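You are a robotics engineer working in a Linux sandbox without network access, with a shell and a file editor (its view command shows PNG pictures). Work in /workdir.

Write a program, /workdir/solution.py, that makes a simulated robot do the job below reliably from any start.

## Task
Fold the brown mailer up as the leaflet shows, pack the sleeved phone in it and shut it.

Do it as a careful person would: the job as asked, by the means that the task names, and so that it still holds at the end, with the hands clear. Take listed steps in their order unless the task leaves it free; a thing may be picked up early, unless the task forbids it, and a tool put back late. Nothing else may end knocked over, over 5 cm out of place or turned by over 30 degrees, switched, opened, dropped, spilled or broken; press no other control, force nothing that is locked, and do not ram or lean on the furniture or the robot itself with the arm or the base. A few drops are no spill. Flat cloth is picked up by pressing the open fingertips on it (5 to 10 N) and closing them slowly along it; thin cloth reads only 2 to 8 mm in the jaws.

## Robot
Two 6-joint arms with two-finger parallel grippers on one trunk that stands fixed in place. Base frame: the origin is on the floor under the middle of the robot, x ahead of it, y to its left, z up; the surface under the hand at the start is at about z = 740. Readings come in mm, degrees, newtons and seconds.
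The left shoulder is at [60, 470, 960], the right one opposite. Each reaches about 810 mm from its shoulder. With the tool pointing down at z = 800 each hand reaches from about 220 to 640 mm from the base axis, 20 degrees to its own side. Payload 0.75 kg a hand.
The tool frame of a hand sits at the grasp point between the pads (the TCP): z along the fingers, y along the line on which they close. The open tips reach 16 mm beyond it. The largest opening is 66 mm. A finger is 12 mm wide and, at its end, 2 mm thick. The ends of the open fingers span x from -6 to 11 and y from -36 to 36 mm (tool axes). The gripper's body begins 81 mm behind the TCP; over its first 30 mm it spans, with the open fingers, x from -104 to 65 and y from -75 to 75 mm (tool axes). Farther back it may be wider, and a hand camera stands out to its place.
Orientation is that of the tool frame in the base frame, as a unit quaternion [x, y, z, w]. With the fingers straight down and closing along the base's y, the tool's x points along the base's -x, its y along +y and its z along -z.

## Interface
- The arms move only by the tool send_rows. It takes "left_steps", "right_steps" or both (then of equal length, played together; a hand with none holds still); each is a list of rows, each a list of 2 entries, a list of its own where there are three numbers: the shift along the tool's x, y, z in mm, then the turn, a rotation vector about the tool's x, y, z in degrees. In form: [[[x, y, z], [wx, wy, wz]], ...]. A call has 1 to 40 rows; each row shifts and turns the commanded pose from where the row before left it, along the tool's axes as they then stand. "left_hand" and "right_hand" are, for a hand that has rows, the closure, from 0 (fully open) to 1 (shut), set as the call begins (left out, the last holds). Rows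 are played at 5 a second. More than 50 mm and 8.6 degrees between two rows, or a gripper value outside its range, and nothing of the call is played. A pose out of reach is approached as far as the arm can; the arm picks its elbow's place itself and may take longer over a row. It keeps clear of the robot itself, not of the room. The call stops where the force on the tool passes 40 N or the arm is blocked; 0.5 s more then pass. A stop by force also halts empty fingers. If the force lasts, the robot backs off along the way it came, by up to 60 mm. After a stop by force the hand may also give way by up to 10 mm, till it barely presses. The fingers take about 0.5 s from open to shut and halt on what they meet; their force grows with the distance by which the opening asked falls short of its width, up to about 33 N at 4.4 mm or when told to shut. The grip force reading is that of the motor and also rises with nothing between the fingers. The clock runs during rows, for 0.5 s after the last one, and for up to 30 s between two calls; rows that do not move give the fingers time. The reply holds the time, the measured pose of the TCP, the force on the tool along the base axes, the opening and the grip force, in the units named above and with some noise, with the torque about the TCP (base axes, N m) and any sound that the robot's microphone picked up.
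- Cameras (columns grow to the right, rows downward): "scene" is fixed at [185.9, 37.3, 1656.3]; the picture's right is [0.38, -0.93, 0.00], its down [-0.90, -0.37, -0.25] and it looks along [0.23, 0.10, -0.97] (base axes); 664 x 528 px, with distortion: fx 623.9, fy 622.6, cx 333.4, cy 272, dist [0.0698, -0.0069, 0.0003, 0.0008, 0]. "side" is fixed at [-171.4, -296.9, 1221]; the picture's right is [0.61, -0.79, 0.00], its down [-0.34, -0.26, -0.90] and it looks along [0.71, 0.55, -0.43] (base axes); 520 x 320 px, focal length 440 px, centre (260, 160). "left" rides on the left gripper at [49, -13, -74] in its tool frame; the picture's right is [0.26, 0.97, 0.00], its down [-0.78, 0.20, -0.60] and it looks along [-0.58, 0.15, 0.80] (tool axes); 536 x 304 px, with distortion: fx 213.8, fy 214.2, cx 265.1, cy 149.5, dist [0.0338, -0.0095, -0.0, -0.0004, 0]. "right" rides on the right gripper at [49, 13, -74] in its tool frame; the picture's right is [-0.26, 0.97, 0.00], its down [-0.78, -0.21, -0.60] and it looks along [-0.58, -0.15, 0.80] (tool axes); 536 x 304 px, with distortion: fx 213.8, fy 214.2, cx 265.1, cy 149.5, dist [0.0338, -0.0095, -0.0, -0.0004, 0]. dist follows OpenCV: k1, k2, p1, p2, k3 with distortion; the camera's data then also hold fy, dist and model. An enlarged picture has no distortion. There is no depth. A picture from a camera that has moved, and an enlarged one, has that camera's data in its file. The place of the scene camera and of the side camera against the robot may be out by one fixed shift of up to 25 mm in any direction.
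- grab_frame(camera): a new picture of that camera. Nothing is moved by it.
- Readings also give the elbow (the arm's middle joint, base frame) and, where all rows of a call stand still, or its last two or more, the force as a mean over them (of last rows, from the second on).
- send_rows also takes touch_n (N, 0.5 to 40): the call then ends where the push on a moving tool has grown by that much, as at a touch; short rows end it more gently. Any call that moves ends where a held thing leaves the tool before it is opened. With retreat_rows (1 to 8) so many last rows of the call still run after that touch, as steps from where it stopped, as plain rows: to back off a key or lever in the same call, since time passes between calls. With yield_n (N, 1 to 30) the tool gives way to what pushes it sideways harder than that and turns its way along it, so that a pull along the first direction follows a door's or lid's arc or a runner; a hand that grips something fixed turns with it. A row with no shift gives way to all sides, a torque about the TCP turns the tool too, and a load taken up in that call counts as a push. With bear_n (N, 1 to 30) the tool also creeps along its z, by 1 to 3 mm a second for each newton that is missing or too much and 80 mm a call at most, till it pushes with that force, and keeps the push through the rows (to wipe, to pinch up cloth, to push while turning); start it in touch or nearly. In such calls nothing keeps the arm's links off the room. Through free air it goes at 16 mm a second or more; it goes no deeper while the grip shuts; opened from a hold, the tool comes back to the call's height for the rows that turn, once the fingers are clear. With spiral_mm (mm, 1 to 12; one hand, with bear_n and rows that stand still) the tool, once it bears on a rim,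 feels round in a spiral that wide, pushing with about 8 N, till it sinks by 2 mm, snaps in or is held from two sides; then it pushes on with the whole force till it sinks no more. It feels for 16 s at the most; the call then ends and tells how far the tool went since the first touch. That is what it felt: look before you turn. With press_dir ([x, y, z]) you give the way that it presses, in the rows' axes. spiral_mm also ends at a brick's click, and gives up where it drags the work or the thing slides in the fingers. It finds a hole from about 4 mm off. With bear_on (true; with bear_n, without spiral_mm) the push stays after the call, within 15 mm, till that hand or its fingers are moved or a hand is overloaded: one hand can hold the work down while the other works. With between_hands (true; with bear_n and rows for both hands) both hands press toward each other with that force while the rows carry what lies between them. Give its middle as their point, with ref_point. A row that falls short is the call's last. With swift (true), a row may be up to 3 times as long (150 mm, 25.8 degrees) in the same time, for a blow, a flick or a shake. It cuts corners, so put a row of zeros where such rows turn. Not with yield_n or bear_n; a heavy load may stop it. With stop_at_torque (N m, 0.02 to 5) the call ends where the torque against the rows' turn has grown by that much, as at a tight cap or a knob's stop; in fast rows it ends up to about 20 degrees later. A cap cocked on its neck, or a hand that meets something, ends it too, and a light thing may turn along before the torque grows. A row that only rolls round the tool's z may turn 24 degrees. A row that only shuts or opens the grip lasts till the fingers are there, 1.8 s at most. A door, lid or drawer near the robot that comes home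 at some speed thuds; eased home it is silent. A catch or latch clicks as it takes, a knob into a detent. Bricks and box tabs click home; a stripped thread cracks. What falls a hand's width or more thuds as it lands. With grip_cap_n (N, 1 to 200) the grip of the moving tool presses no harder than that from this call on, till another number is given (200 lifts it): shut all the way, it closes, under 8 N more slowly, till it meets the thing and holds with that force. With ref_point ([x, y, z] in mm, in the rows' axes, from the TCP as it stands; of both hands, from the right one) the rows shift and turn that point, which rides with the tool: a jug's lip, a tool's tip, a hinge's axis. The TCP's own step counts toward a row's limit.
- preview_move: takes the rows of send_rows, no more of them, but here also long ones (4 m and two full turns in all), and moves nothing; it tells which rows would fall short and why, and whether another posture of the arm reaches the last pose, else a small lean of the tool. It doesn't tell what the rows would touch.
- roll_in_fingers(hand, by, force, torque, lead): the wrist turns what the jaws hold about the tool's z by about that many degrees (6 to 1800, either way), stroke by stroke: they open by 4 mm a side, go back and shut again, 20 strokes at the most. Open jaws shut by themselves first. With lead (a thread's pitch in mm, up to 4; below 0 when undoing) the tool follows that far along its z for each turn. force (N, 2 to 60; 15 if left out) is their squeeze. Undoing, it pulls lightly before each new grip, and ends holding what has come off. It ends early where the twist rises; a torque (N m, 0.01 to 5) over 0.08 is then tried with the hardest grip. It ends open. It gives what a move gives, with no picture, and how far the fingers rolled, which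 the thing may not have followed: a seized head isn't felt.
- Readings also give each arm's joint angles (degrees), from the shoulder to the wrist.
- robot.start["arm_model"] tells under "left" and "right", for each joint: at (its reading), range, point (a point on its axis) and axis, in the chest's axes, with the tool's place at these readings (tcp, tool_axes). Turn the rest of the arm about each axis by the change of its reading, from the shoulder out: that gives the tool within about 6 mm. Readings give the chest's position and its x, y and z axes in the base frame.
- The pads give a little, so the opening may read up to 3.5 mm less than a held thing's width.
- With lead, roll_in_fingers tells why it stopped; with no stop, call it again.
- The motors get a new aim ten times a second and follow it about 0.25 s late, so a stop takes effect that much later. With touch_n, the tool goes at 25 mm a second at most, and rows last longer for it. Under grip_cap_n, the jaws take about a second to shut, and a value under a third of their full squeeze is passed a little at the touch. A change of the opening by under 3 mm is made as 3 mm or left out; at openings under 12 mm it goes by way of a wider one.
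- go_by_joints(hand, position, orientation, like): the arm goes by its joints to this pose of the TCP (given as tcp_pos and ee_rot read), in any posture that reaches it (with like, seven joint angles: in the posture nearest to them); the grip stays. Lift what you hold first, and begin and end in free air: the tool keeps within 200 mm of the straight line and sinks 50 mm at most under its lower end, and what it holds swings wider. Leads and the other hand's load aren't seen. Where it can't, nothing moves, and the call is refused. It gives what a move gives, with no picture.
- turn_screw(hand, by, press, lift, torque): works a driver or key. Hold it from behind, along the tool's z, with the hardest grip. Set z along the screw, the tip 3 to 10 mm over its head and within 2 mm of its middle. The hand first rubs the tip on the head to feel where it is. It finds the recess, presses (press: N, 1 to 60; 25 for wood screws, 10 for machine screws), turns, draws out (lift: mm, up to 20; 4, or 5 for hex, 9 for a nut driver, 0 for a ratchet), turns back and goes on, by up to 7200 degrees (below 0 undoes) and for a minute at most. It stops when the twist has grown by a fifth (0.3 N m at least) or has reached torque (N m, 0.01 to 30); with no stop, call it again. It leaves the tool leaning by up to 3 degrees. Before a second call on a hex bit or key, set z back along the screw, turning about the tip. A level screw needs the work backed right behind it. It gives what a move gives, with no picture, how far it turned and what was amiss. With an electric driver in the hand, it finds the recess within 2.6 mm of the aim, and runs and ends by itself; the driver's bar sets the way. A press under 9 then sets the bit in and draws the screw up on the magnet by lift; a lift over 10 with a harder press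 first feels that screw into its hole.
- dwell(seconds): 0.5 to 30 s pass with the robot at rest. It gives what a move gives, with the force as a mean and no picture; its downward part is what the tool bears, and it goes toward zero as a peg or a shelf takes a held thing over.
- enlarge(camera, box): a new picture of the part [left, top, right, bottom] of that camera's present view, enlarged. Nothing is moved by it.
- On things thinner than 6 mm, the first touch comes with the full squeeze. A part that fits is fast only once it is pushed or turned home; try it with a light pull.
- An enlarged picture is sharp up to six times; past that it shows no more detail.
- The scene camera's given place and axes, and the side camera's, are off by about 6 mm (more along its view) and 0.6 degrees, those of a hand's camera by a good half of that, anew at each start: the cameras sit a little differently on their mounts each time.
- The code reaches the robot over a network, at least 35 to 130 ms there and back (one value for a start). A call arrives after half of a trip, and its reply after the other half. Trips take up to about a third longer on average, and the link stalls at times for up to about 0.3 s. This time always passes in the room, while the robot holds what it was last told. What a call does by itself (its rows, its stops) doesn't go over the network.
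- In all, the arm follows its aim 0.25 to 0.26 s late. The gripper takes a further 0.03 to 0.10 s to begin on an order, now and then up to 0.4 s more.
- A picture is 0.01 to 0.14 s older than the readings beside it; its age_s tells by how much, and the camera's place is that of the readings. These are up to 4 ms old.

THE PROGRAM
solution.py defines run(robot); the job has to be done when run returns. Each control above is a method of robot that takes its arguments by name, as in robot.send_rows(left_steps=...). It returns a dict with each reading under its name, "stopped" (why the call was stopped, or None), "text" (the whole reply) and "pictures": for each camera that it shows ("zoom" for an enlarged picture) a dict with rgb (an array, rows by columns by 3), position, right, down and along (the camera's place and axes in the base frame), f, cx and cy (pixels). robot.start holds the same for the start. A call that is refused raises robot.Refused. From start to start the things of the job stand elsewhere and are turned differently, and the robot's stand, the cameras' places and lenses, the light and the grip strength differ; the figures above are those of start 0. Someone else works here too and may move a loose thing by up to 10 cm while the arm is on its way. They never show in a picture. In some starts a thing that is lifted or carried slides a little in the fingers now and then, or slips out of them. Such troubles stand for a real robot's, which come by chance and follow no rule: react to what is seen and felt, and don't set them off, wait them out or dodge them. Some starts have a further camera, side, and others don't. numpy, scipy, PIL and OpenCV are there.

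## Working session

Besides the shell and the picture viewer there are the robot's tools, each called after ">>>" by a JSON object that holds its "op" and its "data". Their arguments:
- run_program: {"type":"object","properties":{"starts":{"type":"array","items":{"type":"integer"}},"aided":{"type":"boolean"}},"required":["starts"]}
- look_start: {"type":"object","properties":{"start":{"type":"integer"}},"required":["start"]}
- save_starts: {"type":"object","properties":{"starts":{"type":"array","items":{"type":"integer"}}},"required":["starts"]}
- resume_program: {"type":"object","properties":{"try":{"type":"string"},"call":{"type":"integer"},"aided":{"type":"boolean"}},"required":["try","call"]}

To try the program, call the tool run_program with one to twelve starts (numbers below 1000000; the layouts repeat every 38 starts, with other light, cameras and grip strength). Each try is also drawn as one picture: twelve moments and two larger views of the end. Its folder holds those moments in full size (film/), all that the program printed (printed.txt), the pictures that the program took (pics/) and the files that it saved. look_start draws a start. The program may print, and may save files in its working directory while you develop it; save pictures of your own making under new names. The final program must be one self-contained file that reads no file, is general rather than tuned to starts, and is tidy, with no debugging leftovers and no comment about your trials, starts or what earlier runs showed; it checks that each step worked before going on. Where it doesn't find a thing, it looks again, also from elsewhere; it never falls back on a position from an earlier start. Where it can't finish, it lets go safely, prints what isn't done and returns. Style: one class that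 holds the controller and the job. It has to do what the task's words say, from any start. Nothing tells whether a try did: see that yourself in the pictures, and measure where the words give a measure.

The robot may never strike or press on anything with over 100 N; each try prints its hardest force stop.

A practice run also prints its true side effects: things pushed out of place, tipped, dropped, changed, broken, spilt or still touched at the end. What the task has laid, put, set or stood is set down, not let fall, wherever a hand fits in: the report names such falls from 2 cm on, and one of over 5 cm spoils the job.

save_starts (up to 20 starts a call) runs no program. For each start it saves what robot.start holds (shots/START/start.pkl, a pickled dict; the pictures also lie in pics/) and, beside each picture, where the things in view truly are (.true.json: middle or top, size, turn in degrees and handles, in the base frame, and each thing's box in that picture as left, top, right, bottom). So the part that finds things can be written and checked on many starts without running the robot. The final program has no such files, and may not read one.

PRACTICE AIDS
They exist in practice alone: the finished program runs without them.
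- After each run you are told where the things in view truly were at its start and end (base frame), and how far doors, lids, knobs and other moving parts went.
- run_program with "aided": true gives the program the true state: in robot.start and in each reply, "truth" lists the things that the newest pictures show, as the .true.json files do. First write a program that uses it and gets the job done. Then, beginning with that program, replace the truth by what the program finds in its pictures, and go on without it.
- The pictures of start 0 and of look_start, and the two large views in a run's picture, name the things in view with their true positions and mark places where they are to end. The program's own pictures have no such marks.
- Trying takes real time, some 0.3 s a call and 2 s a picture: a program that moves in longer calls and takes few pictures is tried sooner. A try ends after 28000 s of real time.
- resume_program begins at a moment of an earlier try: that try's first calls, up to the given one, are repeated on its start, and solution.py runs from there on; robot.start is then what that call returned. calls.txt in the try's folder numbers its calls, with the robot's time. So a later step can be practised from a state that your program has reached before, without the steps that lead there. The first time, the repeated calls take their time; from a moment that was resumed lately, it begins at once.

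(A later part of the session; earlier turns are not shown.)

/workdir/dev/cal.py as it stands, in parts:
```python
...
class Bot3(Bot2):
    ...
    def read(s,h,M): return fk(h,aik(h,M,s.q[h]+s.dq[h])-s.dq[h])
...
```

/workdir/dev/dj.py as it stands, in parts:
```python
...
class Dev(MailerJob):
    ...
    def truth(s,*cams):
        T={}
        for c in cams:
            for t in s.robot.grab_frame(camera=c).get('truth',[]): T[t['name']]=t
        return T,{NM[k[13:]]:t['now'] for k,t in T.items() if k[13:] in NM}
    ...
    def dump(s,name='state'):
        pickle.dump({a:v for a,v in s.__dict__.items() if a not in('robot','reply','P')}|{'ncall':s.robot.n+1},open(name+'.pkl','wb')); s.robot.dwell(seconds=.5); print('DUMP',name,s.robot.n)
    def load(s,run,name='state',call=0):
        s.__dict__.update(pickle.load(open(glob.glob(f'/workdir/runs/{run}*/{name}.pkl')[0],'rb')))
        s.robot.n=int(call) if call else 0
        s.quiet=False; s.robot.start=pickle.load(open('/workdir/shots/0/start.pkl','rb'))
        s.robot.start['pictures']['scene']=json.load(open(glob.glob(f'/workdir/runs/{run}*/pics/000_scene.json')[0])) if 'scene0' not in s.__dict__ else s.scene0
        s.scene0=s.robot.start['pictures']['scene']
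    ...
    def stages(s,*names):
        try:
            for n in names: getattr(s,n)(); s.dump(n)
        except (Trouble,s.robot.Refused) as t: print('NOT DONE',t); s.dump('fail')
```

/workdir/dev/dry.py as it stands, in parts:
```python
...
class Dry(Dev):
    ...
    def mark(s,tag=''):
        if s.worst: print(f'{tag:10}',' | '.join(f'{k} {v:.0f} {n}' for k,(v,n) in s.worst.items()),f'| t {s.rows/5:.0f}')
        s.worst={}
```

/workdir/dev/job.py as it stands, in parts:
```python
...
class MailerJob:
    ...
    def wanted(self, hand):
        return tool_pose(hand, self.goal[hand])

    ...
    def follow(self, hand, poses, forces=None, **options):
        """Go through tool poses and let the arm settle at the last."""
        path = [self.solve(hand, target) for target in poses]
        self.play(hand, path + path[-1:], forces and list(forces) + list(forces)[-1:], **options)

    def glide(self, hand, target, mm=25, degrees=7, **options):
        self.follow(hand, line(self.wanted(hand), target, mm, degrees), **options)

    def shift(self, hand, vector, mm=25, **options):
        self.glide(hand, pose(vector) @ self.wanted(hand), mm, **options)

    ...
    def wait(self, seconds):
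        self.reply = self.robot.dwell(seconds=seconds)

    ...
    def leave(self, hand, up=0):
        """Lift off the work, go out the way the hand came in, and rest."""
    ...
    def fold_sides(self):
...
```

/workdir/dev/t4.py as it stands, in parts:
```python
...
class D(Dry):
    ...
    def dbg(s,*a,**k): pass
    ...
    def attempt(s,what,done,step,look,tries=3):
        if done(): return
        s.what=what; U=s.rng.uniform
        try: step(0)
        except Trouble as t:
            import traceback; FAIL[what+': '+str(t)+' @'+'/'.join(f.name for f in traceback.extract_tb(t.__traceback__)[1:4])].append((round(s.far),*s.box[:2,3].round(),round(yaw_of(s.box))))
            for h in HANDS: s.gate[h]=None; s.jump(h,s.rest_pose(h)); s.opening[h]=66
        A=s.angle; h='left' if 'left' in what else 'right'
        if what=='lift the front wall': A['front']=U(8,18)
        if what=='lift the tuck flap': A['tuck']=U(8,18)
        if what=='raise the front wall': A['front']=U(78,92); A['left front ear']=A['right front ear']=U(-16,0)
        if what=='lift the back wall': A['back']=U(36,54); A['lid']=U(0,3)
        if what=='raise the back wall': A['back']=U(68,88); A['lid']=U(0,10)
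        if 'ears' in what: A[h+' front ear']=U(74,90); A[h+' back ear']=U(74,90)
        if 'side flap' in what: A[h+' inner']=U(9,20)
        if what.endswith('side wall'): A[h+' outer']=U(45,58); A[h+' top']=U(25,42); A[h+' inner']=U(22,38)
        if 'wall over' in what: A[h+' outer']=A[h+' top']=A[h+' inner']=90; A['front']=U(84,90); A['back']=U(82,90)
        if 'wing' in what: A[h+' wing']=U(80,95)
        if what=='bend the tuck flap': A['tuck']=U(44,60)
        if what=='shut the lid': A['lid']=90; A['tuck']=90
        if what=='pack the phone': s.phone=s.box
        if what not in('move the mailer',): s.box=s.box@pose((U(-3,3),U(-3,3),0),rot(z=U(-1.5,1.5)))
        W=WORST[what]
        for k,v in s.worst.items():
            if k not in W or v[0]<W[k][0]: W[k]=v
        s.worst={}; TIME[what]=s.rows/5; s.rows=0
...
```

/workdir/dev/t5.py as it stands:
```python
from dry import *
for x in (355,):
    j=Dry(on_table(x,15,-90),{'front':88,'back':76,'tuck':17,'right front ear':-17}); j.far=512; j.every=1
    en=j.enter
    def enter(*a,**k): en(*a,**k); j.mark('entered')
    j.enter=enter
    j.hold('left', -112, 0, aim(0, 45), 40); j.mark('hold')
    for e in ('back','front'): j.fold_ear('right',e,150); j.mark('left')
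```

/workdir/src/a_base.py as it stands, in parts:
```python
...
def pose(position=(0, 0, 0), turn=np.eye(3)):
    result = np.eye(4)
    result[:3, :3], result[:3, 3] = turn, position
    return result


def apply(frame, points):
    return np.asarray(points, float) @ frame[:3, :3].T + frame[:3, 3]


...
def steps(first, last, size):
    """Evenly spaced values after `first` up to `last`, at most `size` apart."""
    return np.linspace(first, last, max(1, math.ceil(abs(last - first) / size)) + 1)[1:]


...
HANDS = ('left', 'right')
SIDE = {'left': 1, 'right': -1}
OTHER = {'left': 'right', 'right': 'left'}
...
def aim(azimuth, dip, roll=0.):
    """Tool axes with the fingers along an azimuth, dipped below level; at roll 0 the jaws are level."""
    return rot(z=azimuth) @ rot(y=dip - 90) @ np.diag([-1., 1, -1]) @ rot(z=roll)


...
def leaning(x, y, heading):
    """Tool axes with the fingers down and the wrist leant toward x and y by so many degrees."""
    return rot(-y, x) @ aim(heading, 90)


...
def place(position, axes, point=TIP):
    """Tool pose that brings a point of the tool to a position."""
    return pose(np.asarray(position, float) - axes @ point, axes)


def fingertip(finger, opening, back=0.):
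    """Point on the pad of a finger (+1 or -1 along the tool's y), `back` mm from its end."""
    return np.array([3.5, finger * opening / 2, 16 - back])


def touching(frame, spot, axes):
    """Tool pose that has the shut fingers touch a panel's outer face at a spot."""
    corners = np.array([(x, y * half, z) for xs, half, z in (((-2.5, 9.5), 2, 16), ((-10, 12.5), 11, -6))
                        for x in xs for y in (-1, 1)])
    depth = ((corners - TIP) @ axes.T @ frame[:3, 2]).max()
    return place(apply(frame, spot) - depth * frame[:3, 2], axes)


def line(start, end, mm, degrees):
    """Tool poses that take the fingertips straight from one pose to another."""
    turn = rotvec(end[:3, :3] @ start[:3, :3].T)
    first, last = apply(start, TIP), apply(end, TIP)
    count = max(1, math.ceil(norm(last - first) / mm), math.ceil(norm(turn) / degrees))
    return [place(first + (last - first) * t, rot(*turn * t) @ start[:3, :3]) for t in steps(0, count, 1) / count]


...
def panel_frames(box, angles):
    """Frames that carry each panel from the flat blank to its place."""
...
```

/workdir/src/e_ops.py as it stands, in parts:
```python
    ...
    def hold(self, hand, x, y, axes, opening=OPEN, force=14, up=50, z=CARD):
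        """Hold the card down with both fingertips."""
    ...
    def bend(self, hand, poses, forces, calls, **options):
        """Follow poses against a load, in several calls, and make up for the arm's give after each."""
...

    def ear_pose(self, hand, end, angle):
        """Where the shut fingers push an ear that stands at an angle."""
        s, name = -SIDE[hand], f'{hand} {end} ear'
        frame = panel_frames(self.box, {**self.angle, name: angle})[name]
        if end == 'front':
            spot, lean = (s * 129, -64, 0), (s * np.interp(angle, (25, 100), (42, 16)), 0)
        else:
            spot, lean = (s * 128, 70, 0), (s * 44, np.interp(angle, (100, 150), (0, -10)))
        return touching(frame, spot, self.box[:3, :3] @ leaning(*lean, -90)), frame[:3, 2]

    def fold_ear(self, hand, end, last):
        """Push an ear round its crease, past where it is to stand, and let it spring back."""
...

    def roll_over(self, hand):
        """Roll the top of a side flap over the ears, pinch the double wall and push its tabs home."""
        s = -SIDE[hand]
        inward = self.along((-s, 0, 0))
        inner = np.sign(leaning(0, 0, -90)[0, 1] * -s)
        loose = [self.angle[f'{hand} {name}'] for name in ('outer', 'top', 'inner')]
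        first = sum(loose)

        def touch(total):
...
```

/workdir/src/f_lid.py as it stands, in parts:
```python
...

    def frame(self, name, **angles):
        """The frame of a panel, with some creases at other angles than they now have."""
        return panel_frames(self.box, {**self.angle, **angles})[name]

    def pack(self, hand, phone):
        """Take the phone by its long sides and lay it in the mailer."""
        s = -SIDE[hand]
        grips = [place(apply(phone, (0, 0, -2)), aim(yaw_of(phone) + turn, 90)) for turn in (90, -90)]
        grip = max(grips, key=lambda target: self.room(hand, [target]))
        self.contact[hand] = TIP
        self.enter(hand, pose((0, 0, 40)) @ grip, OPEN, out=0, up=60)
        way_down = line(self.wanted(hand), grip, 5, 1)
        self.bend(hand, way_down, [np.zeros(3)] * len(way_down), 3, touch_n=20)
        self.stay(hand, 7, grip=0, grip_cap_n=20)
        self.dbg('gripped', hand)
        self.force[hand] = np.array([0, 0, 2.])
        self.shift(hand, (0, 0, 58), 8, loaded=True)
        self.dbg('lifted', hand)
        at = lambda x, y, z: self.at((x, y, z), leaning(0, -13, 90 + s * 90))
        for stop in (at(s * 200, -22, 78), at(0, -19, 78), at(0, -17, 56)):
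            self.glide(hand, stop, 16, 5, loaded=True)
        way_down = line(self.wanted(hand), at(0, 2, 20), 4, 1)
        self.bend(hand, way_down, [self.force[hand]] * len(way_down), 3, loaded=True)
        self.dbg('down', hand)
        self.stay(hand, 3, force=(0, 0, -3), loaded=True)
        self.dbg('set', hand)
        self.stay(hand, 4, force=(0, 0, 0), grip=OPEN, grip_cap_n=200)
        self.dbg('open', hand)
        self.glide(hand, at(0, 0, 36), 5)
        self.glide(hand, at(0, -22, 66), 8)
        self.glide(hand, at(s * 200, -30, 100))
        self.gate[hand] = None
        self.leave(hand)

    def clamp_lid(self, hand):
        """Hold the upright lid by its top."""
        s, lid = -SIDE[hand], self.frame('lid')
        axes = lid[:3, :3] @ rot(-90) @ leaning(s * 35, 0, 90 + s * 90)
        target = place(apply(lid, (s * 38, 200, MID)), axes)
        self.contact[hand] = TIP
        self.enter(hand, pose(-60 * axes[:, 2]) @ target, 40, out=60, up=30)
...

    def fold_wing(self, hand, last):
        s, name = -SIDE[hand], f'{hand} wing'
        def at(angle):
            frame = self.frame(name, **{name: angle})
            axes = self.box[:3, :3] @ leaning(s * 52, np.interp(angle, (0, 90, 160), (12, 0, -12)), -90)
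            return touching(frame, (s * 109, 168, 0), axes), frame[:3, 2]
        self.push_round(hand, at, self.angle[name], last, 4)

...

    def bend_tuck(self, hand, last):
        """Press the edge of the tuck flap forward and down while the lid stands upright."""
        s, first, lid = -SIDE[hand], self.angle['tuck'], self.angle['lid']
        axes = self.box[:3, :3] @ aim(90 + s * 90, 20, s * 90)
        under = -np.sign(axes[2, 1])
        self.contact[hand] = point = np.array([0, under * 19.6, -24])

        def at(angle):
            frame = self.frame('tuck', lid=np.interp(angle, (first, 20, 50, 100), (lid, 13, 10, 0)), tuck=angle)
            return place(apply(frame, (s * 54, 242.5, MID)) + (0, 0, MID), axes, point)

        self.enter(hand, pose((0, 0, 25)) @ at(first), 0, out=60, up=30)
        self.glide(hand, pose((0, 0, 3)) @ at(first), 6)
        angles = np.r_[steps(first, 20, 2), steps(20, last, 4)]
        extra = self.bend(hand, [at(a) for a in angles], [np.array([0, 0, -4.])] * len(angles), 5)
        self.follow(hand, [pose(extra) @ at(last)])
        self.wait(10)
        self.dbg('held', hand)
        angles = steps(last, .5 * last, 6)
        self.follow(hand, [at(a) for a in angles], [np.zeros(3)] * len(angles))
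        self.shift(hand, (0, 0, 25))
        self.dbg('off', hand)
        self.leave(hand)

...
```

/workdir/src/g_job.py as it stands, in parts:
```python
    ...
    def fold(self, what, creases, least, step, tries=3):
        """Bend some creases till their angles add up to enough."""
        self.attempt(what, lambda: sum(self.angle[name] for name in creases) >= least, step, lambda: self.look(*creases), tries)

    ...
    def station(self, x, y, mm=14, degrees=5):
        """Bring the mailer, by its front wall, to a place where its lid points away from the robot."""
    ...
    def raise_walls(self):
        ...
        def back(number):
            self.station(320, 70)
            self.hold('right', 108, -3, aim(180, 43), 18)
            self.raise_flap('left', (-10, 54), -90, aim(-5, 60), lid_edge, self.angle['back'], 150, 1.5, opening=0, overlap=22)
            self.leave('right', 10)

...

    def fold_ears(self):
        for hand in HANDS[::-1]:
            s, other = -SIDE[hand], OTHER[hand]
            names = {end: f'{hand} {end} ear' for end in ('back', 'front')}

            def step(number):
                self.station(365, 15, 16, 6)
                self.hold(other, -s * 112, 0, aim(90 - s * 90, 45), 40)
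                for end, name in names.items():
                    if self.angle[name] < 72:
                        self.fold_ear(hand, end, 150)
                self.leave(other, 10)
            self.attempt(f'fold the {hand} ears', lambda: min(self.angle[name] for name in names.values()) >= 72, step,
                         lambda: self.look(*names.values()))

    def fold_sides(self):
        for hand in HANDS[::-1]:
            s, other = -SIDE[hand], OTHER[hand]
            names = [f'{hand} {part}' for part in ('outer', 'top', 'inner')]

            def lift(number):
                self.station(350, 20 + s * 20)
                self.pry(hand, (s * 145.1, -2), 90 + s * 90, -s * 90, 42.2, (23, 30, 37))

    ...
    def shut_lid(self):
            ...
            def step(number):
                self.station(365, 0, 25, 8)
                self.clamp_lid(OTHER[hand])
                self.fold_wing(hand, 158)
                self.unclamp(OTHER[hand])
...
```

```bash
cd /workdir; python3 - <<'E'
p='src/a_base.py'; s=open(p).read()
a=s.index("def touching("); b=s.index("def line(")
s=s[:a]+'''def touching(frame, spot, axes, finger=0, opening=0):
    """Tool pose that has one finger, or else the shut fingers, touch a panel's outer face at a spot."""
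    halves = (0, finger) if finger else (-1, 1)
    corners = np.array([(x, half * thick, z) for xs, thick, z in (((-6, 6), 2, 0), ((-13.5, 9), 11, -22))
                        for x in xs for half in halves])
    depth = (corners @ axes.T @ frame[:3, 2]).max()
    return place(apply(frame, spot) - depth * frame[:3, 2], axes, fingertip(finger, opening))


'''+s[b:]
open(p,'w').write(s)
p='src/e_ops.py'; s=open(p).read()
a=s.index("    def ear_pose("); b=s.index("    def roll_over")
s=s[:a]+'''    def frame(self, name, **angles):
        """The frame of a panel, with some creases at other angles than they now have."""
        return panel_frames(self.box, {**self.angle, **angles})[name]

    def push_round(self, hand, name, spot, axes, last, force, finger=0, opening=0):
        """Push a flap round its crease, past where it is to stand, and let it spring back."""
        def at(angle):
            return touching(self.frame(name, **{name: angle}), spot, self.box[:3, :3] @ axes(angle), finger, opening)

        first = self.angle[name]
        start = at(first - 17)
        self.contact[hand] = fingertip(finger, opening)
        self.enter(hand, pose(-45 * start[:3, 2]) @ start, opening, out=60, up=50)
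        self.glide(hand, start, 10)
        angles = steps(first - 17, last, 6)
        forces = [force * np.clip((a - first) / 30, 0, 1) * self.frame(name, **{name: a})[:3, 2] for a in angles]
        extra = self.bend(hand, [at(a) for a in angles], forces, 4)
        self.follow(hand, [pose(extra) @ at(last)])
        self.wait(10)
        self.dbg('held', hand)
        angles = steps(last, .47 * last, 6)
        self.follow(hand, [at(a) for a in angles], [np.zeros(3)] * len(angles))
        self.shift(hand, -45 * self.wanted(hand)[:3, 2])
        self.dbg('off', hand)
        self.gate[hand] = pose((0, 60 * SIDE[hand], 50)) @ self.wanted(hand)
        self.leave(hand)

    def fold_front_ear(self, hand):
        """Straddle the ear and push it low down, so that the wall is not tipped in and the ear does not dig in."""
        s = -SIDE[hand]
        axes = lambda a: leaning(s * np.interp(a, (10, 80), (0, 8)), np.interp(a, (50, 120), (-6, 0)),
                                 -90 - s * np.interp(a, (10, 80), (90, 0)))
        self.push_round(hand, f'{hand} front ear', (s * 128, -65, 0), axes, 147, 2, s, 24)

    def fold_back_ear(self, hand):
        s = -SIDE[hand]
        axes = lambda a: leaning(s * 44, np.interp(a, (100, 150), (0, -10)), -90)
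        self.push_round(hand, f'{hand} back ear', (s * 128, 70, 0), axes, 148, 2)

'''+s[b:]
open(p,'w').write(s)
p='src/f_lid.py'; s=open(p).read()
a=s.index("    def frame(self"); b=s.index("    def pack(")
s=s[:a]+s[b:]
a=s.index("    def fold_wing("); b=s.index("    def bend_tuck(")
s=s[:a]+'''    def fold_wing(self, hand):
        s = -SIDE[hand]
        axes = lambda a: leaning(s * 52, np.interp(a, (0, 90, 160), (12, 0, -12)), -90)
        self.push_round(hand, f'{hand} wing', (s * 109, 168, 0), axes, 158, 4)

'''+s[b:]
open(p,'w').write(s)
p='src/g_job.py'; s=open(p).read()
s=s.replace("self.fold_wing(hand, 158)","self.fold_wing(hand)")
a=s.index("    def fold_ears("); b=s.index("    def fold_sides")
s=s[:a]+'''    def fold_ears(self):
        for hand in HANDS[::-1]:
            s, other = -SIDE[hand], OTHER[hand]
            for end, push in (('back', self.fold_back_ear), ('front', self.fold_front_ear)):
                def step(number):
                    self.station(368, 15, 16, 6)
                    self.hold(other, -s * 112, 0, aim(90 - s * 90, 45), 40)
                    push(hand)
                    self.leave(other, 10)
                self.fold(f'fold the {hand} {end} ear', [f'{hand} {end} ear'], 72, step)

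'''+s[b:]
s=s.replace("self.station(320, 70)","self.station(318, 70, 12, 4)").replace("aim(-5, 60)","aim(-5, 58)")
open(p,'w').write(s)
p='dev/t4.py'; s=open(p).read()
s=s.replace("if 'ears' in what: A[h+' front ear']=U(74,90); A[h+' back ear']=U(74,90)","if what.endswith(' ear'): A[what[9:]]=U(74,90)").replace("U(-16,0)","U(-24,0)")
open(p,'w').write(s)
p='dev/t5.py'; s=open(p).read()
s=s.replace("    for e in ('back','front'): j.fold_ear('right',e,150); j.mark('left')","    j.angle['right back ear']=86; j.skip=('right front ear',); j.fold_front_ear('right'); j.mark('left')")
open(p,'w').write(s)
E
cd dev; python3 t5.py; python3 t4.py 12 fast | grep -v ' t [0-9]*$'; python3 t4.py 3 | grep "ear\|wing\|back"
```

```text
entered    fing 30 l: | body 30 l: | tab 77 l: | slab 111 l: | -x -430 l: | lee 25 l:j5 | hands 99 l: | t 3
hold       fing 13 l:Lfe | body 30 l: | tab 25 l: | slab 110 l: | -x -430 l: | lee 25 l:j5 | hands 99 l: | t 6
entered    fing 29 r:front | body 30 r: | tab 144 r: | slab 60 r: | -x -353 r: | lee 29 r:j3 | hands 99 r: | t 9
bend       fing 11 r:front | body 30 r: | tab 100 r: | slab 33 r: | -x -384 r: | lee 31 r:j5 | hands 99 r: | t 12
bend       fing 12 r:Rbe | body 30 r: | tab 100 r: | slab 55 r: | -x -395 r: | lee 29 r:j5 | hands 99 r: | t 14
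bend       fing 16 r:Rbe | body 30 r: | tab 99 r: | slab 54 r: | -x -398 r: | lee 29 r:j5 | hands 99 r: | t 16
bend       fing 10 r:front | body 30 r: | tab 100 r: | slab 57 r: | -x -398 r: | lee 30 r:j2 | hands 99 r: | t 17
held       fing 10 r:front | body 30 r: | tab 101 r: | slab 57 r: | -x -392 r: | lee 30 r:j2 | hands 99 r: | t 28
off        fing 12 r:front | body 30 r: | tab 99 r: | slab 54 r: | -x -398 r: | lee 29 r:j5 | hands 99 r: | t 31
left       fing 30 r: | body 30 r: | tab 157 r: | slab 89 r: | -x -387 r: | lee 24 r:j3 | hands 99 r: | t 34
lift the back wall               tab 36 l: | slab 62 r: | -x -474 l: | lee 7 r:j5 | hands 12 l: t 44
raise the back wall              tab 22 r: | slab 37 l: | -x -637 l: | lee 10 l:j5 | hands 99 r: t 50
fold the right back ear          tab 23 r: | slab 93 r: | -x -519 r: | lee 11 r:j5 | hands 99 l: t 43
fold the right front ear         tab 25 l: | slab 40 r: | -x -459 l: | lee 24 r:j3 | hands 99 r: t 39
fold the left back ear           tab 23 l: | slab 97 l: | -x -528 l: | lee 14 l:j5 | hands 99 r: t 43
fold the left front ear          tab 25 r: | slab 48 l: | -x -442 r: | lee 22 r:j5 | hands 99 l: t 39
bend the left wing               tab 106 l: | slab 94 l: | -x -545 l: | lee 5 l:j6 | hands 99 r: t 44
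bend the right wing              tab 106 r: | slab 117 r: | -x -550 r: | lee 5 r:j6 | hands 99 l: t 44
slide the tray back              tab 95 r: | slab 100 r: | -x -523 r: | lee 12 r:j6 | hands 99 r: t 18
```

```bash
cd /workdir; cat > solution.py <<'E'
import sys; sys.path.insert(0,'/workdir/dev')
from dj import *
def run(robot):
    j=Dev(robot); j.load('067','raise_walls',332); j.quiet=2
    j.stages('fold_ears','fold_sides','pack_phone','shut_lid','return_tray')
E
```

```text
(no output)
```

>>> {"op": "resume_program", "data": {"try": "067_start41", "call": 332, "aided": true}}

```text
start 41: the program ran to its end; ended at 1306 s after 312 calls; force stops 0; side effects: rb tray was pushed out of place; picture: runs/068_start41/film.png
truly, at the start (base frame, mm): brown mailer middle [461.0, 198.0, 741.0], turned -8.0 degrees; sleeved phone middle [462.0, -77.0, 756.0], turned 25.0 degrees; brown mailer inside top [462.0, 202.0, 743.0], turned -8.0 degrees; blue parts tray middle [462.0, -77.0, 745.0], turned 25.0 degrees; brown mailer left front ear middle [339.0, 140.0, 741.0], turned to -0.0 degrees (shut 90.0, open 0.0); brown mailer left back ear middle [359.0, 289.0, 741.0], turned to 0.0 degrees (shut 90.0, open 0.0); brown mailer front wall middle [450.0, 123.0, 741.0], turned to 0.0 degrees (shut 90.0, open 0.0); brown mailer left lid wing middle [385.0, 364.0, 741.0], turned to 0.0 degrees (shut 90.0, open 0.0); brown mailer left inner wall middle [295.0, 222.0, 741.0], turned to 0.0 degrees (shut 90.0, open 0.0); brown mailer left wall top middle [321.0, 218.0, 741.0], turned to 0.0 degrees (shut 90.0, open 0.0); brown mailer left outer wall middle [346.0, 215.0, 741.0], turned to 0.0 degrees (shut 90.0, open 0.0); brown mailer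 back wall middle [472.0, 274.0, 741.0], turned to -0.0 degrees (shut 90.0, open 0.0); brown mailer lid middle [482.0, 348.0, 741.0], turned to -0.0 degrees (shut 90.0, open 0.0); brown mailer right front ear middle [563.0, 108.0, 741.0], turned to -0.0 degrees (shut 90.0, open 0.0); brown mailer tuck flap middle [492.0, 419.0, 741.0], turned to -0.0 degrees (shut 90.0, open 0.0); brown mailer right lid wing middle [579.0, 337.0, 741.0], turned to 0.0 degrees (shut 90.0, open 0.0)
truly, at the end (base frame, mm): brown mailer middle [361.0, 39.0, 741.0], turned -88.0 degrees; sleeved phone middle [404.0, -337.0, 756.0], turned 24.0 degrees; brown mailer inside top [365.0, 39.0, 743.0], turned -88.0 degrees; brown mailer left inner wall middle [356.0, 206.0, 742.0], turned to -0.0 degrees (shut 90.0, open 0.0); brown mailer left lid wing middle [422.0, 139.0, 840.0], turned to 0.1 degrees (shut 90.0, open 0.0); blue parts tray middle [404.0, -337.0, 745.0], turned 24.0 degrees; brown mailer left wall top middle [357.0, 181.0, 742.0], turned to 0.3 degrees (shut 90.0, open 0.0); brown mailer left front ear middle [326.0, 129.0, 764.0], turned to 87.0 degrees (shut 90.0, open 0.0); brown mailer left outer wall middle [358.0, 155.0, 742.0], turned to 0.6 degrees (shut 90.0, open 0.0); brown mailer left back ear middle [393.0, 132.0, 766.0], turned to 83.6 degrees (shut 90.0, open 0.0); brown mailer right wall top middle [365.0, -85.0, 779.0], turned to 33.5 degrees (shut 90.0, open 0.0); brown mailer right inner wall middle [364.0, -66.0, 792.0], turned to 69.9 degrees (shut 90.0, open 0.0); brown mailer tuck flap middle [424.0, 41.0, 909.0], turned to 17.0 degrees (shut 90.0, open 0.0); brown mailer right front ear middle [332.0, -54.0, 764.0], turned to 85.0 degrees (shut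 90.0, open 0.0); brown mailer right lid wing middle [429.0, -57.0, 840.0], turned to -1.4 degrees (shut 90.0, open 0.0); brown mailer right outer wall middle [365.0, -69.0, 759.0], turned to 48.6 degrees (shut 90.0, open 0.0)
truly, parts that move: brown mailer left front ear turns from 90 (shut) to 0 (open) degrees: -0 at the start, -42.2 to 149.7 on the way, 87 at the end; brown mailer left back ear turns from 90 (shut) to 0 (open) degrees: 0 at the start, -1.3 to 145.2 on the way, 83.6 at the end; brown mailer front wall turns from 90 (shut) to 0 (open) degrees: 0 at the start, -0.4 to 149.9 on the way, 86.6 at the end; brown mailer left lid wing turns from 90 (shut) to 0 (open) degrees: 0 at the start, 0 to 0.3 on the way, 0.1 at the end; brown mailer left inner wall turns from 90 (shut) to 0 (open) degrees: 0 at the start, 0 to 0 on the way, -0 at the end; brown mailer left wall top turns from 90 (shut) to 0 (open) degrees: 0 at the start, 0 to 0.5 on the way, 0.3 at the end; brown mailer left outer wall turns from 90 (shut) to 0 (open) degrees: 0 at the start, -0.1 to 0.6 on the way, 0.6 at the end; brown mailer back wall turns from 90 (shut) to 0 (open) degrees: -0 at the start, -0 to 138.6 on the way, 81.9 at the end
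STEP fold the right back ear 0
STEP move the mailer 0
LOOK [370.2  15.2] -89.8 {'Rbe': -1.3, 'Rwing': -1.1}
LOOK [372.9  12.9] -89.7 {'Rbe': 85.7}
STEP fold the right front ear 0
LOOK [375.6  10.6] -89.4 {'Rfe': 85.0}
STEP fold the left back ear 0
LOOK [377.9  13. ] -89.7 {'Lbe': 84.1}
STEP fold the left front ear 0
LOOK [380.2  15. ] -89.7 {'Lfe': 87.5}
DUMP fold_ears 459
STEP lift the right side flap 0
STEP move the mailer 0
LOOK [348.3  38.6] -90.1 {}
STOP stopped in row 3 (right hand): the held thing left the tool; the comma
LOOK [348.1  43.3] -90.2 {'front': 89.3, 'Rinner': 18.6}
STEP raise the right side wall 0
LOOK [349.2  42.7] -90.1 {'Router': 52.1, 'Rtop': 38.5, 'Rinner': 26.2}
STEP roll the right side wall over 0
LOOK [350.6  42.3] -89.7 {'Router': 49.5, 'Rinner': 61.9}
STEP roll the right side wall over 1
STOP stopped in row 4 (right hand): the held thing left the tool; the comma
LOOK [354.6  41.4] -88.5 {'Rtop': 35.1, 'Rinner': 67.2}
STEP roll the right side wall over 2
STOP stopped in row 3 (right hand): the held thing left the tool; the comma
LOOK [357.2  41.4] -87.5 {'Rtop': 33.5, 'Rinner': 69.9}
NOT DONE could not roll the right side wall over
DUMP fail 644
```

```bash
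cd /workdir; sed -n '/STEP fold the right front ear 0/,/STEP fold the left back/p;/STEP raise the right side wall 0/,$p' runs/068*/trace.txt | cut -c1-150; for r in 047 048 049 050; do ls -d runs/$r*; done; cat runs/050*/printed.txt | cut -c1-200 | head -70
```

```text
375 STEP fold the right front ear 0
384 bend pt [126.8 -49.   13.1] err [-1.   1.3  0.6] w 24.1 g 0.2 F [ 4.3 -4.4  1.6] oF [-4.8 -2.6 21.4] {}
385 bend pt [110.6 -23.4  13.6] err [-2.   1.   0.5] w 24.1 g 0.5 F [ 5.6 -5.1  1.2] oF [-4.2 -2.6 20.4] {}
386 bend pt [ 82.5 -19.1  12.8] err [-2.1 -1.2 -0.6] w 24.1 g 0.5 F [ 7.1 -4.7  1. ] oF [-3.5 -2.6 21.9] {}
387 bend pt [ 64.1 -27.2  12.6] err [-1.6 -2.6 -1.2] w 24.1 g 0.7 F [ 7.1 -4.1  2.4] oF [-3.2 -2.5 20.6] {}
389 held pt [ 63.3 -24.7  13.2] err [-2.2 -1.6 -1.2] w 24.1 g 0.4 F [ 2.  -1.8  1.1] oF [-3. -3. 21.] {}
391 off pt [110.4 -22.9  58.5] err [-0.4  0.1  0.2] w 23.9 g 0.0 F [-6.   3.6 -2.7] oF [-3.7 -2.9 20.4] {}
402 STEP fold the left back ear 0
495 STEP raise the right side wall 0
504 bend pt [203.   -7.5   8.6] err [ 0.   0.5 -0.9] w 30.2 g 0.0 F [ 1.8 -1.7  2.9] oF [-3.3 -1.8 13.8] {}
505 bend pt [188.8  -8.2   5.8] err [ 0.4  0.1 -1.9] w 30.2 g 0.1 F [ 2.6 -2.2  3.3] oF [-2.8 -2.4 12. ] {}
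506 bend pt [177.6  -7.9   4.7] err [ 0.4  0.4 -1.8] w 30.4 g 0.6 F [ 3.4 -3.1  2.4] oF [-2.9 -2.  13. ] {}
506 under pt [177.6  -7.9   4.7] err [ 0.4  0.4 -1.8] w 30.4 g 0.6 F [ 3.4 -3.1  2.4] oF [-2.9 -2.  13. ] {}
507 bend pt [142.   -7.4  65.7] err [-3.3  0.4  2.8] w 30.4 g 1.1 F [ 0.9  1.4 -3.6] oF [-2.4 -1.8 12.8] {}
508 bend pt [93.7 -9.8 78.7] err [-0.9 -1.5 -0.5] w 30.4 g 0.2 F [ 4.4 -4.8  2.2] oF [-2.2 -1.6 12.8] {}
509 bend pt [64.5 -9.4 63.7] err [-0.1 -2.4 -2.5] w 30.2 g 0.1 F [ 5.7 -4.3  4.8] oF [-2.6 -1.5 12.1] {}
510 bend pt [59.4 -7.4 41.6] err [ 0.5 -1.2 -1.6] w 29.4 g 0.1 F [-2.1 -0.3  7.1] oF [-1.5 -0.2 12.3] {}
512 held pt [58.6 -6.6 40.8] err [ 0.2  0.  -2.2] w 29.8 g 0.1 F [ 2.8 -3.   7.4] oF [-0.8 -0.8 13. ] {}
514 off pt [121.4  -6.8  90.2] err [ 0.2  1.2 -0.2] w 30.2 g 0.0 F [-4.4  4.  -3.1] oF [-1.7 -0.2 13.2] {}
527 STEP roll the right side wall over 0
537 bend pt [88.4 -7.7 63. ] err [ 0.4  0.4 -1.3] w 48.3 g 0.0 F [ 6.1 -4.4  0.7] oF [-1.8 -0.9 18.7] {}
538 bend pt [72.6 -7.8 50.7] err [ 2.1  0.3 -3.7] w 48.3 g 0.2 F [ 5.5 -1.9  3.6] oF [-1.5 -0.8 18.1] {}
539 bend pt [65.5 -8.5 40.9] err [ 5.1 -0.2 -3.8] w 48.3 g 0.1 F [ 5.  -2.4  3.6] oF [-1.  -0.9 17.7] {}
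540 roll 200 pt [64. -9. 38.] err [ 2.8 -1.  -4.2] w 36.5 g 0.8 F [ 4.9 -2.7  3.5] oF [-1.9 -1.  17.9] {}
541 roll 215 pt [66.9 -8.9 32.7] err [ 2.4 -0.9 -2.4] w 31.5 g 1.3 F [ 5.5 -4.5  5.4] oF [-1.1 -0.9 16.9] {}
542 roll 230 pt [ 68.1 -10.3  18.1] err [ 3.8 -2.3 -6.5] w 31.5 g 0.6 F [ 4.9 -3.7  3.1] oF [-1.   0.2 17.3] {}
543 roll 245 pt [ 71.5 -11.6   6. ] err [ 3.5 -3.6 -7.6] w 27.7 g 0.7 F [ 5.1 -3.5  2. ] oF [-1.2 -0.5 17.4] {}
545 pinched pt [ 92.2 -10.    3.5] err [ 2.4 -2.  -5.5] w 8.2 g 33.4 F [ 6.5 -4.   1.4] oF [-2.2  0.4 18.9] {}
552 pressed pt [88.2 -1.1 48.6] err [ 1.5 -0.1 -1. ] w 0.0 g 25.1 F [-4.5  4.7 27.1] oF [-0.1  0.6 17.1] {}
565 STEP roll the right side wall over 1
575 bend pt [87.6 -8.4 53.4] err [ 1.4 -0.3 -1.6] w 48.1 g 0.1 F [ 4.1 -3.7  1.9] oF [-1.6 -0.4 17.8] {}
576 bend pt [74.  -8.8 48.2] err [ 2.1 -1.  -3.1] w 48.3 g 0.0 F [ 4.6 -4.3  1.1] oF [-3.1 -1.  18.2] {}
577 bend pt [62.1 -8.8 41.4] err [ 1.9 -1.5 -3.1] w 48.3 g 0.3 F [ 5.7 -4.6  3.8] oF [-0.5 -1.4 17. ] {}
578 roll 200 pt [64.6 -8.7 38.4] err [ 4.3 -0.6 -3.9] w 38.2 g 11.1 F [ 6.6 -3.7  5.1] oF [-2.5 -1.  16.9] {}
579 roll 215 pt [64.2 -8.6 35.5] err [ 1.7 -0.6 -0.1] w 35.7 g 15.4 F [ 6.5 -4.3 10. ] oF [-1.7 -1.7 16.4] {}
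581 roll 230 pt [ 68.5 -11.1  16.4] err [ 4.2 -3.1 -8. ] w 31.3 g 1.7 F [ 1.5 -1.   0.7] oF [1.2 3.  8. ] {}
582 roll 245 pt [71.8 -9.2 14.7] err [ 2.9 -1.3  1.1] w 25.8 g 2.8 F [10.3 -6.8  3.7] oF [1.  2.1 9.4] {}
584 pinched pt [90.9 -6.  13.2] err [1.1 2.  4.2] w 8.2 g 33.1 F [ 9.5 -4.7  2.7] oF [-0.9  2.1  9.1] {}
591 pressed pt [91.4 -2.2 49.1] err [ 7.2 -3.4 -9. ] w 0.0 g 25.2 F [-3.7  4.4 16.8] oF [-0.3  2.7  7.4] {}
604 STEP roll the right side wall over 2
614 bend pt [88.3 -8.8 53.7] err [ 1.4 -0.7 -1.2] w 47.7 g 0.0 F [ 4.4 -2.8  2. ] oF [-3.5 -0.1 17.7] {}
615 bend pt [74.1 -8.9 47.7] err [ 1.7 -1.5 -3. ] w 47.7 g 0.4 F [ 5.1 -4.5  2.8] oF [-2.8 -0.5 16.9] {}
616 bend pt [63.2 -7.9 42.2] err [ 2.5 -1.  -2. ] w 47.9 g 0.4 F [ 4.3 -4.4  3.9] oF [-1.6 -0.4 17.4] {}
617 roll 200 pt [64.4 -7.5 39.6] err [ 3.8  0.4 -2.7] w 37.6 g 5.3 F [ 8.4 -3.4  6.5] oF [-1.9  0.1 18.1] {}
618 roll 215 pt [64.1 -7.7 37.1] err [1.4 0.  1.4] w 35.1 g 11.5 F [ 8.5 -5.5 10.5] oF [-2.1  0.7 16.9] {}
619 roll 230 pt [62.4 -7.5 33.8] err [-0.5  0.3  8.8] w 34.4 g 14.5 F [12.1 -9.4 20.4] oF [-0.9 -0.3 16.6] {}
621 roll 245 pt [71.1 -9.4 12.1] err [ 2.8 -1.3 -1.5] w 27.1 g 2.2 F [ 7.8 -5.4 -0.5] oF [1.  2.2 7.3] {}
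623 pinched pt [90.9 -8.5 10.5] err [ 1.1 -0.5  1.5] w 8.2 g 33.3 F [ 7.1 -6.  -0.1] oF [0.1 2.  8.9] {}
630 pressed pt [95.1 -3.5 48. ] err [  9.7  -5.  -11.1] w 0.0 g 25.4 F [-1.3  2.4 14.1] oF [0.1 2.3 7.9] {}
runs/047_start25
runs/048_start25
runs/049_start25
runs/050_start25
bend pt [-210.1   -2.8    6.1] err [-2.7  1.3 -3.4] w 29.7 g 0.0 F [-2.  -4.6  3.1] oF [-2.3  2.  14.1] {'Linner': 13.1, 'Ltop': -1.3} [359.0, -15.0, 741.0] -89.0 0
bend pt [-195.1   -3.7    6.1] err [-4.2  1.1 -3.4] w 29.7 g 0.0 F [-2.7 -4.2  2.1] oF [-0.5  2.2 13.6] {} [359.0, -15.0, 741.0] -89.0 0
bend pt [-183.3   -3.3    4.3] err [-4.9  1.8 -3.9] w 29.7 g 0.9 F [-4.3 -4.2  2.7] oF [-1.7  3.2 14.1] {} [359.0, -15.0, 741.0] -89.0 0
under pt [-183.3   -3.3    4.3] err [-4.9  1.8 -3.9] w 29.7 g 0.9 F [-4.3 -4.2  2.7] oF [-1.7  3.2 14.1] {} [359.0, -15.0, 741.0] -89.0 0
bend pt [-153.5   -1.7   57.5] err [-1.8  2.2 -1.1] w 29.8 g 0.6 F [-2.6 -1.7 -3.7] oF [-0.2  2.8 14. ] {'Linner': 26.9, 'Ltop': 9.1, 'Louter': 29.2} [359.0, -15.0, 741.0] -89.0 0
bend pt [-93.6  -5.2  80.2] err [-1.8  0.3 -3.5] w 29.8 g 0.6 F [-5.3 -4.8  1.6] oF [-0.1  1.8 14.4] {'Linner': 24.7, 'Ltop': 7.7, 'Louter': 79.0, 'Lfe': 88.6} [359.0, -15.0, 741.0] -89.0 0
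bend pt [-63.   -3.8  66.1] err [-2.8  1.  -3.5] w 29.4 g 0.1 F [-5.1 -2.6  6.5] oF [-0.6  1.  14.4] {'Linner': 38.3, 'Ltop': 30.3, 'Louter': 90.6, 'Lfe': 90.0} [359.0, -15.0, 741.0] -89.0 0
bend pt [-58.   -3.3  41.4] err [-3.   1.7 -3.2] w 29.2 g 0.0 F [2.3 1.4 6.2] oF [-0.3  1.4 14.1] {'Linner': 32.5, 'Ltop': 82.1, 'Lwing': -4.2, 'lid': 2.1} [358.0, -15.0, 741.0] -89.0 0
held pt [-59.6  -3.5  39.5] err [-5.   2.1 -5.1] w 28.9 g 0.0 F [0.7 2.2 7.3] oF [ 0.5  1.3 14.1] {'Linner': 22.6, 'Ltop': 97.9, 'Louter': 88.1} [358.0, -15.0, 741.0] -89.0 0
off pt [-120.7   -2.4   87.7] err [-2.6  1.7 -4.6] w 29.7 g 0.1 F [ 4.4  5.2 -2.8] oF [ 0.8  2.  13.7] {'Linner': 19.8, 'Lwing': -1.5, 'Ltop': 56.9, 'Louter': 51.0, 'Lfe': 86.0, 'Lbe': 89.0, 'lid': 5.
LOOK [358.2 -15.4] -89.2 {'front': 89.5, 'back': 87.9, 'lid': 5.4, 'tuck': 9.3, 'Louter': 51.0, 'Ltop': 56.9, 'Linner': 19.8, 'Lfe': 86.0, 'Lbe': 89.0, 'Router': 89.4, 'Rtop': 83.9, 'Rinner': 95.2, 'R
DUMP raised
bend pt [-92.9  -7.9  59.2] err [-4.4  0.1 -5.2] w 47.7 g 0.1 F [-5.1 -3.8  2.2] oF [ 0.6  1.4 14.9] {'Ltop': 68.2, 'Louter': 60.9} [358.0, -15.0, 741.0] -89.0 0
bend pt [-73.5  -7.7  49.2] err [-5.5  0.4 -7.8] w 47.7 g 0.0 F [-5.6 -5.   2.7] oF [ 0.4  1.5 14.5] {'Ltop': 81.5, 'Linner': 23.9, 'Louter': 76.0, 'Lfe': 88.3} [358.0, -15.0, 741.0] -89.0 0
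bend pt [-65.6  -7.7  38.7] err [-8.2  0.6 -9.6] w 47.7 g 0.0 F [-4.9 -3.2  3.9] oF [ 0.6  1.  13.9] {'Ltop': 91.0, 'Louter': 86.9, 'Linner': 26.1} [358.0, -15.0, 741.0] -89.0 0
roll 200 pt [-66.   -8.   35.7] err [-5.   0.1 -6.5] w 36.9 g 0.4 F [-4.8 -4.   3.4] oF [-1.   1.4 14.4] {'Linner': 33.6, 'Louter': 85.5} [358.0, -15.0, 741.0] -89.0 0
roll 215 pt [-68.9  -8.1  28.6] err [-5.2 -0.1 -6.7] w 33.1 g 0.5 F [-4.4 -3.4  4.3] oF [ 1.1  1.8 14.1] {'Ltop': 98.5, 'Louter': 88.0, 'Linner': 38.7} [358.0, -15.0, 741.0] -89.0 0
roll 230 pt [-70.5  -9.3  14.9] err [-7.1 -1.4 -9.8] w 33.1 g 0.7 F [-5.2 -3.6  3.3] oF [ 0.3  0.9 14.7] {'Linner': 56.0, 'Lwing': -3.2} [358.0, -15.0, 741.0] -89.0 0
roll 245 pt [-69.7 -10.    7.2] err [-1.6 -1.9 -6.5] w 27.6 g 1.1 F [-3.8 -4.9  6.3] oF [-1.3  1.8 14.4] {'Linner': 59.8, 'lid': 3.8} [358.0, -15.0, 741.0] -89.0 0
pinched pt [-90.   -8.    6.1] err [-0.2  0.  -2.9] w 8.1 g 32.7 F [-5.7 -5.3  6.5] oF [ 0.5  0.8 14.8] {'Louter': 90.0, 'Linner': 109.0, 'Lfe': 89.5, 'Ltop': 71.2} [359.0, -16.0, 741.0] -90.0 0
HEARD click, click
pressed pt [-90.4   0.5  47.5] err [-0.6  0.1 -0.8] w 0.0 g 25.5 F [ 7.2  3.2 37.5] oF [-0.6  3.  13.6] {'Ltop': 87.5, 'Linner': 93.0, 'Lwing': -1.5, 'back': 89.3, 'lid': 5.6} [359.0, -16.0, 741.0] -9
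LOOK [358.  -16.3] -90.0 {'front': 89.5, 'back': 87.9, 'lid': 5.4, 'tuck': 9.2, 'Louter': 89.3, 'Ltop': 87.6, 'Linner': 91.5, 'Lfe': 89.4, 'Lbe': 89.4, 'Lwing': -1.4, 'Router': 89.4, 'Rtop': 83.8, 'Ri
DUMP tray
```

```bash
cd /workdir; cat > solution.py <<'E'
import sys; sys.path.insert(0,'/workdir/dev')
from dj import *
class D(Dev):
    def dbg(s,tag,hand=None,cams=None):
        super().dbg(tag,hand,['scene','left','right'] if tag[:4] in('roll','pinc','pres') else None)
        if s.quiet is False and tag[:4] in('pinc','pres'): print({k:v for k,v in s.truth('scene','left','right')[1].items() if 'right' in k or k in('front','back')})
    def roll_over(s,hand):
        s.dump('held'); s.quiet=False; s._a={}; super().roll_over(hand); raise SystemExit
def run(robot):
    j=D(robot); j.load('068','fold_ears',459); j.quiet=2
    try: j.fold_sides()
    except SystemExit: pass
E
```

```text
(no output)
```

>>> {"op": "resume_program", "data": {"try": "068_start41", "call": 459, "aided": true}}

```text
start 41: the program ran to its end; ended at 1167 s after 126 calls; force stops 0; side effects: rb tray was pushed out of place; return box is still touched; picture: runs/069_start41/film.png
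truly, at the start (base frame, mm): brown mailer middle [461.0, 198.0, 741.0], turned -8.0 degrees; sleeved phone middle [462.0, -77.0, 756.0], turned 25.0 degrees; brown mailer inside top [462.0, 202.0, 743.0], turned -8.0 degrees; blue parts tray middle [462.0, -77.0, 745.0], turned 25.0 degrees; brown mailer left front ear middle [339.0, 140.0, 741.0], turned to -0.0 degrees (shut 90.0, open 0.0); brown mailer left back ear middle [359.0, 289.0, 741.0], turned to 0.0 degrees (shut 90.0, open 0.0); brown mailer front wall middle [450.0, 123.0, 741.0], turned to 0.0 degrees (shut 90.0, open 0.0); brown mailer left lid wing middle [385.0, 364.0, 741.0], turned to 0.0 degrees (shut 90.0, open 0.0); brown mailer left inner wall middle [295.0, 222.0, 741.0], turned to 0.0 degrees (shut 90.0, open 0.0); brown mailer left wall top middle [321.0, 218.0, 741.0], turned to 0.0 degrees (shut 90.0, open 0.0); brown mailer left outer wall middle [346.0, 215.0, 741.0], turned to 0.0 degrees (shut 90.0, open 0.0); brown mailer back wall middle [472.0, 274.0, 741.0], turned to -0.0 degrees (shut 90.0, open 0.0); brown mailer lid middle [482.0, 348.0, 741.0], turned to -0.0 degrees (shut 90.0, open 0.0); brown mailer right front ear middle [563.0, 108.0, 741.0], turned to -0.0 degrees (shut 90.0, open 0.0); brown mailer tuck flap middle [492.0, 419.0, 741.0], turned to -0.0 degrees (shut 90.0, open 0.0); brown mailer right lid wing middle [579.0, 337.0, 741.0], turned to 0.0 degrees (shut 90.0, open 0.0)
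truly, at the end (base frame, mm): brown mailer middle [356.0, 39.0, 741.0], turned -90.0 degrees; sleeved phone middle [404.0, -337.0, 756.0], turned 24.0 degrees; brown mailer inside top [360.0, 39.0, 743.0], turned -90.0 degrees; brown mailer front wall middle [301.0, 39.0, 764.0], turned to 87.6 degrees (shut 90.0, open 0.0); brown mailer left front ear middle [325.0, 130.0, 764.0], turned to 87.2 degrees (shut 90.0, open 0.0); brown mailer left back ear middle [390.0, 131.0, 766.0], turned to 83.8 degrees (shut 90.0, open 0.0); brown mailer left outer wall middle [357.0, 155.0, 742.0], turned to 0.3 degrees (shut 90.0, open 0.0); brown mailer back wall middle [413.0, 38.0, 764.0], turned to 82.2 degrees (shut 90.0, open 0.0); brown mailer left wall top middle [357.0, 181.0, 742.0], turned to 0.3 degrees (shut 90.0, open 0.0); brown mailer lid middle [418.0, 38.0, 839.0], turned to 6.0 degrees (shut 90.0, open 0.0); brown mailer right front ear middle [323.0, -53.0, 764.0], turned to 85.0 degrees (shut 90.0, open 0.0); brown mailer left lid wing middle [418.0, 136.0, 840.0], turned to 0.2 degrees (shut 90.0, open 0.0); brown mailer left inner wall middle [357.0, 206.0, 742.0], turned to -0.0 degrees (shut 90.0, open 0.0); brown mailer right back ear middle [389.0, -53.0, 766.0], turned to 85.7 degrees (shut 90.0, open 0.0); brown mailer right inner wall middle [355.0, -65.0, 792.0], turned to 65.3 degrees (shut 90.0, open 0.0); brown mailer right outer wall middle [355.0, -70.0, 758.0], turned to 47.8 degrees (shut 90.0, open 0.0)
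truly, parts that move: brown mailer left front ear turns from 90 (shut) to 0 (open) degrees: -0 at the start, -22.5 to 149.7 on the way, 87.2 at the end; brown mailer left back ear turns from 90 (shut) to 0 (open) degrees: 0 at the start, -1.3 to 145.2 on the way, 83.8 at the end; brown mailer front wall turns from 90 (shut) to 0 (open) degrees: 0 at the start, 0 to 126 on the way, 87.6 at the end; brown mailer left lid wing turns from 90 (shut) to 0 (open) degrees: 0 at the start, 0 to 0.2 on the way, 0.2 at the end; brown mailer left inner wall turns from 90 (shut) to 0 (open) degrees: 0 at the start, 0 to 0 on the way, -0 at the end; brown mailer left wall top turns from 90 (shut) to 0 (open) degrees: 0 at the start, 0 to 0.5 on the way, 0.3 at the end; brown mailer left outer wall turns from 90 (shut) to 0 (open) degrees: 0 at the start, -0.1 to 0.5 on the way, 0.3 at the end; brown mailer back wall turns from 90 (shut) to 0 (open) degrees: -0 at the start, -0 to 85.9 on the way, 82.2 at the end
the right side flap 0
STEP move the mailer 0
LOOK [348.3  39.3] -90.1 {}
STOP stopped in row 3 (right hand): the held thing left the tool; the comma
LOOK [348.2  43. ] -90.0 {'front': 89.3, 'Rinner': 18.4}
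STEP raise the right side wall 0
LOOK [350.2  42.7] -90.1 {'Router': 52.0, 'Rtop': 37.6, 'Rinner': 26.4}
STEP roll the right side wall over 0
DUMP held 533
bend pt [88.2 -8.2 63.5] err [-0.1 -0.2 -1. ] w 48.3 g 0.1 F [ 5.3 -3.6  2.4] oF [-3.1 -2.  18.3] {'Rtop': 48.1, 'Rinner': 31.0, 'Router': 70.9, 'front': 87.7, 'Rfe': 87.3, 'Lfe': 87.2, 'Rbe': 85.6, 'Lbe': 83.8, 'back': 78.2, 'lid': 6.1} [355.0, 39.0, 741.0] -90.0 0
bend pt [73.  -8.1 50.6] err [ 2.2 -0.4 -3.8] w 48.3 g 0.1 F [ 5.  -3.6  3.2] oF [-3.2 -2.1 18.7] {'Rtop': 61.4, 'Rinner': 38.3, 'Router': 82.5, 'Rfe': 88.6, 'Rbe': 87.4} [355.0, 39.0, 741.0] -91.0 0
bend pt [65.  -8.5 40.3] err [ 4.6 -0.8 -4.4] w 48.3 g 0.7 F [ 4.4 -2.7  4.9] oF [-2.8 -1.1 18.3] {'Rtop': 67.5, 'Router': 90.5, 'Rinner': 44.9, 'Rfe': 90.0, 'Rbe': 97.3} [355.0, 39.0, 741.0] -91.0 0
roll 200 pt [64.5 -9.  38. ] err [ 3.4 -1.  -4.1] w 36.5 g 0.7 F [ 5.  -3.5  3.2] oF [-3.2 -2.1 18.2] {'Rtop': 69.3, 'Rinner': 47.9, 'Router': 87.6, 'Rbe': 91.9} [355.0, 39.0, 741.0] -91.0 0
roll 215 pt [65.5 -9.  31.4] err [ 2.4 -1.  -4. ] w 34.2 g 0.0 F [ 5.4 -3.   3.7] oF [-3.2 -1.  18.3] {'Rtop': 67.5, 'Rinner': 60.6, 'Router': 90.2, 'Rbe': 95.2} [355.0, 39.0, 741.0] -91.0 0
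roll 230 pt [ 67.1 -10.8  16.9] err [ 2.9 -2.7 -7.6] w 31.5 g 0.9 F [ 5.  -2.2  3. ] oF [-2.7 -2.3 18. ] {'Rinner': 81.4, 'Router': 88.2, 'Rtop': 65.6, 'Rbe': 90.1, 'back': 79.6} [355.0, 39.0, 741.0] -91.0 0
roll 245 pt [ 70.7 -11.4   5.2] err [ 3.4 -3.4 -8.4] w 29.0 g 0.3 F [ 4.9 -4.2  3. ] oF [-3.1 -1.2 18.3] {'Rinner': 91.6, 'Rtop': 63.0} [355.0, 39.0, 741.0] -90.0 0
pinched pt [92.2 -9.8  3.8] err [ 2.4 -1.8 -5.2] w 8.2 g 32.7 F [ 7.6 -2.5  2.8] oF [-3.2 -0.1 18.7] {'Router': 90.4, 'Rinner': 117.0, 'back': 81.6} [356.0, 40.0, 741.0] -90.0 0
{'right outer': 90.4, 'right inner': 117.0, 'right front ear': 89.8, 'right top': 62.7, 'right back ear': 89.8, 'front': 87.6, 'back': 81.7, 'right wing': -0.8}
pressed pt [86.6 -1.2 48.8] err [ 0.7  0.1 -1.4] w 0.0 g 25.4 F [-6.   4.7 26. ] oF [-1.3  0.5 16.5] {'Rinner': 84.6, 'Rtop': 38.9, 'Rfe': 85.0, 'Router': 47.5, 'Rbe': 88.5, 'back': 83.9} [356.0, 39.0, 741.0] -90.0 0
{'right inner': 84.9, 'right top': 38.9, 'right front ear': 85.0, 'front': 87.6, 'right outer': 47.2, 'right back ear': 88.2, 'right wing': -0.8, 'back': 84.2}
```

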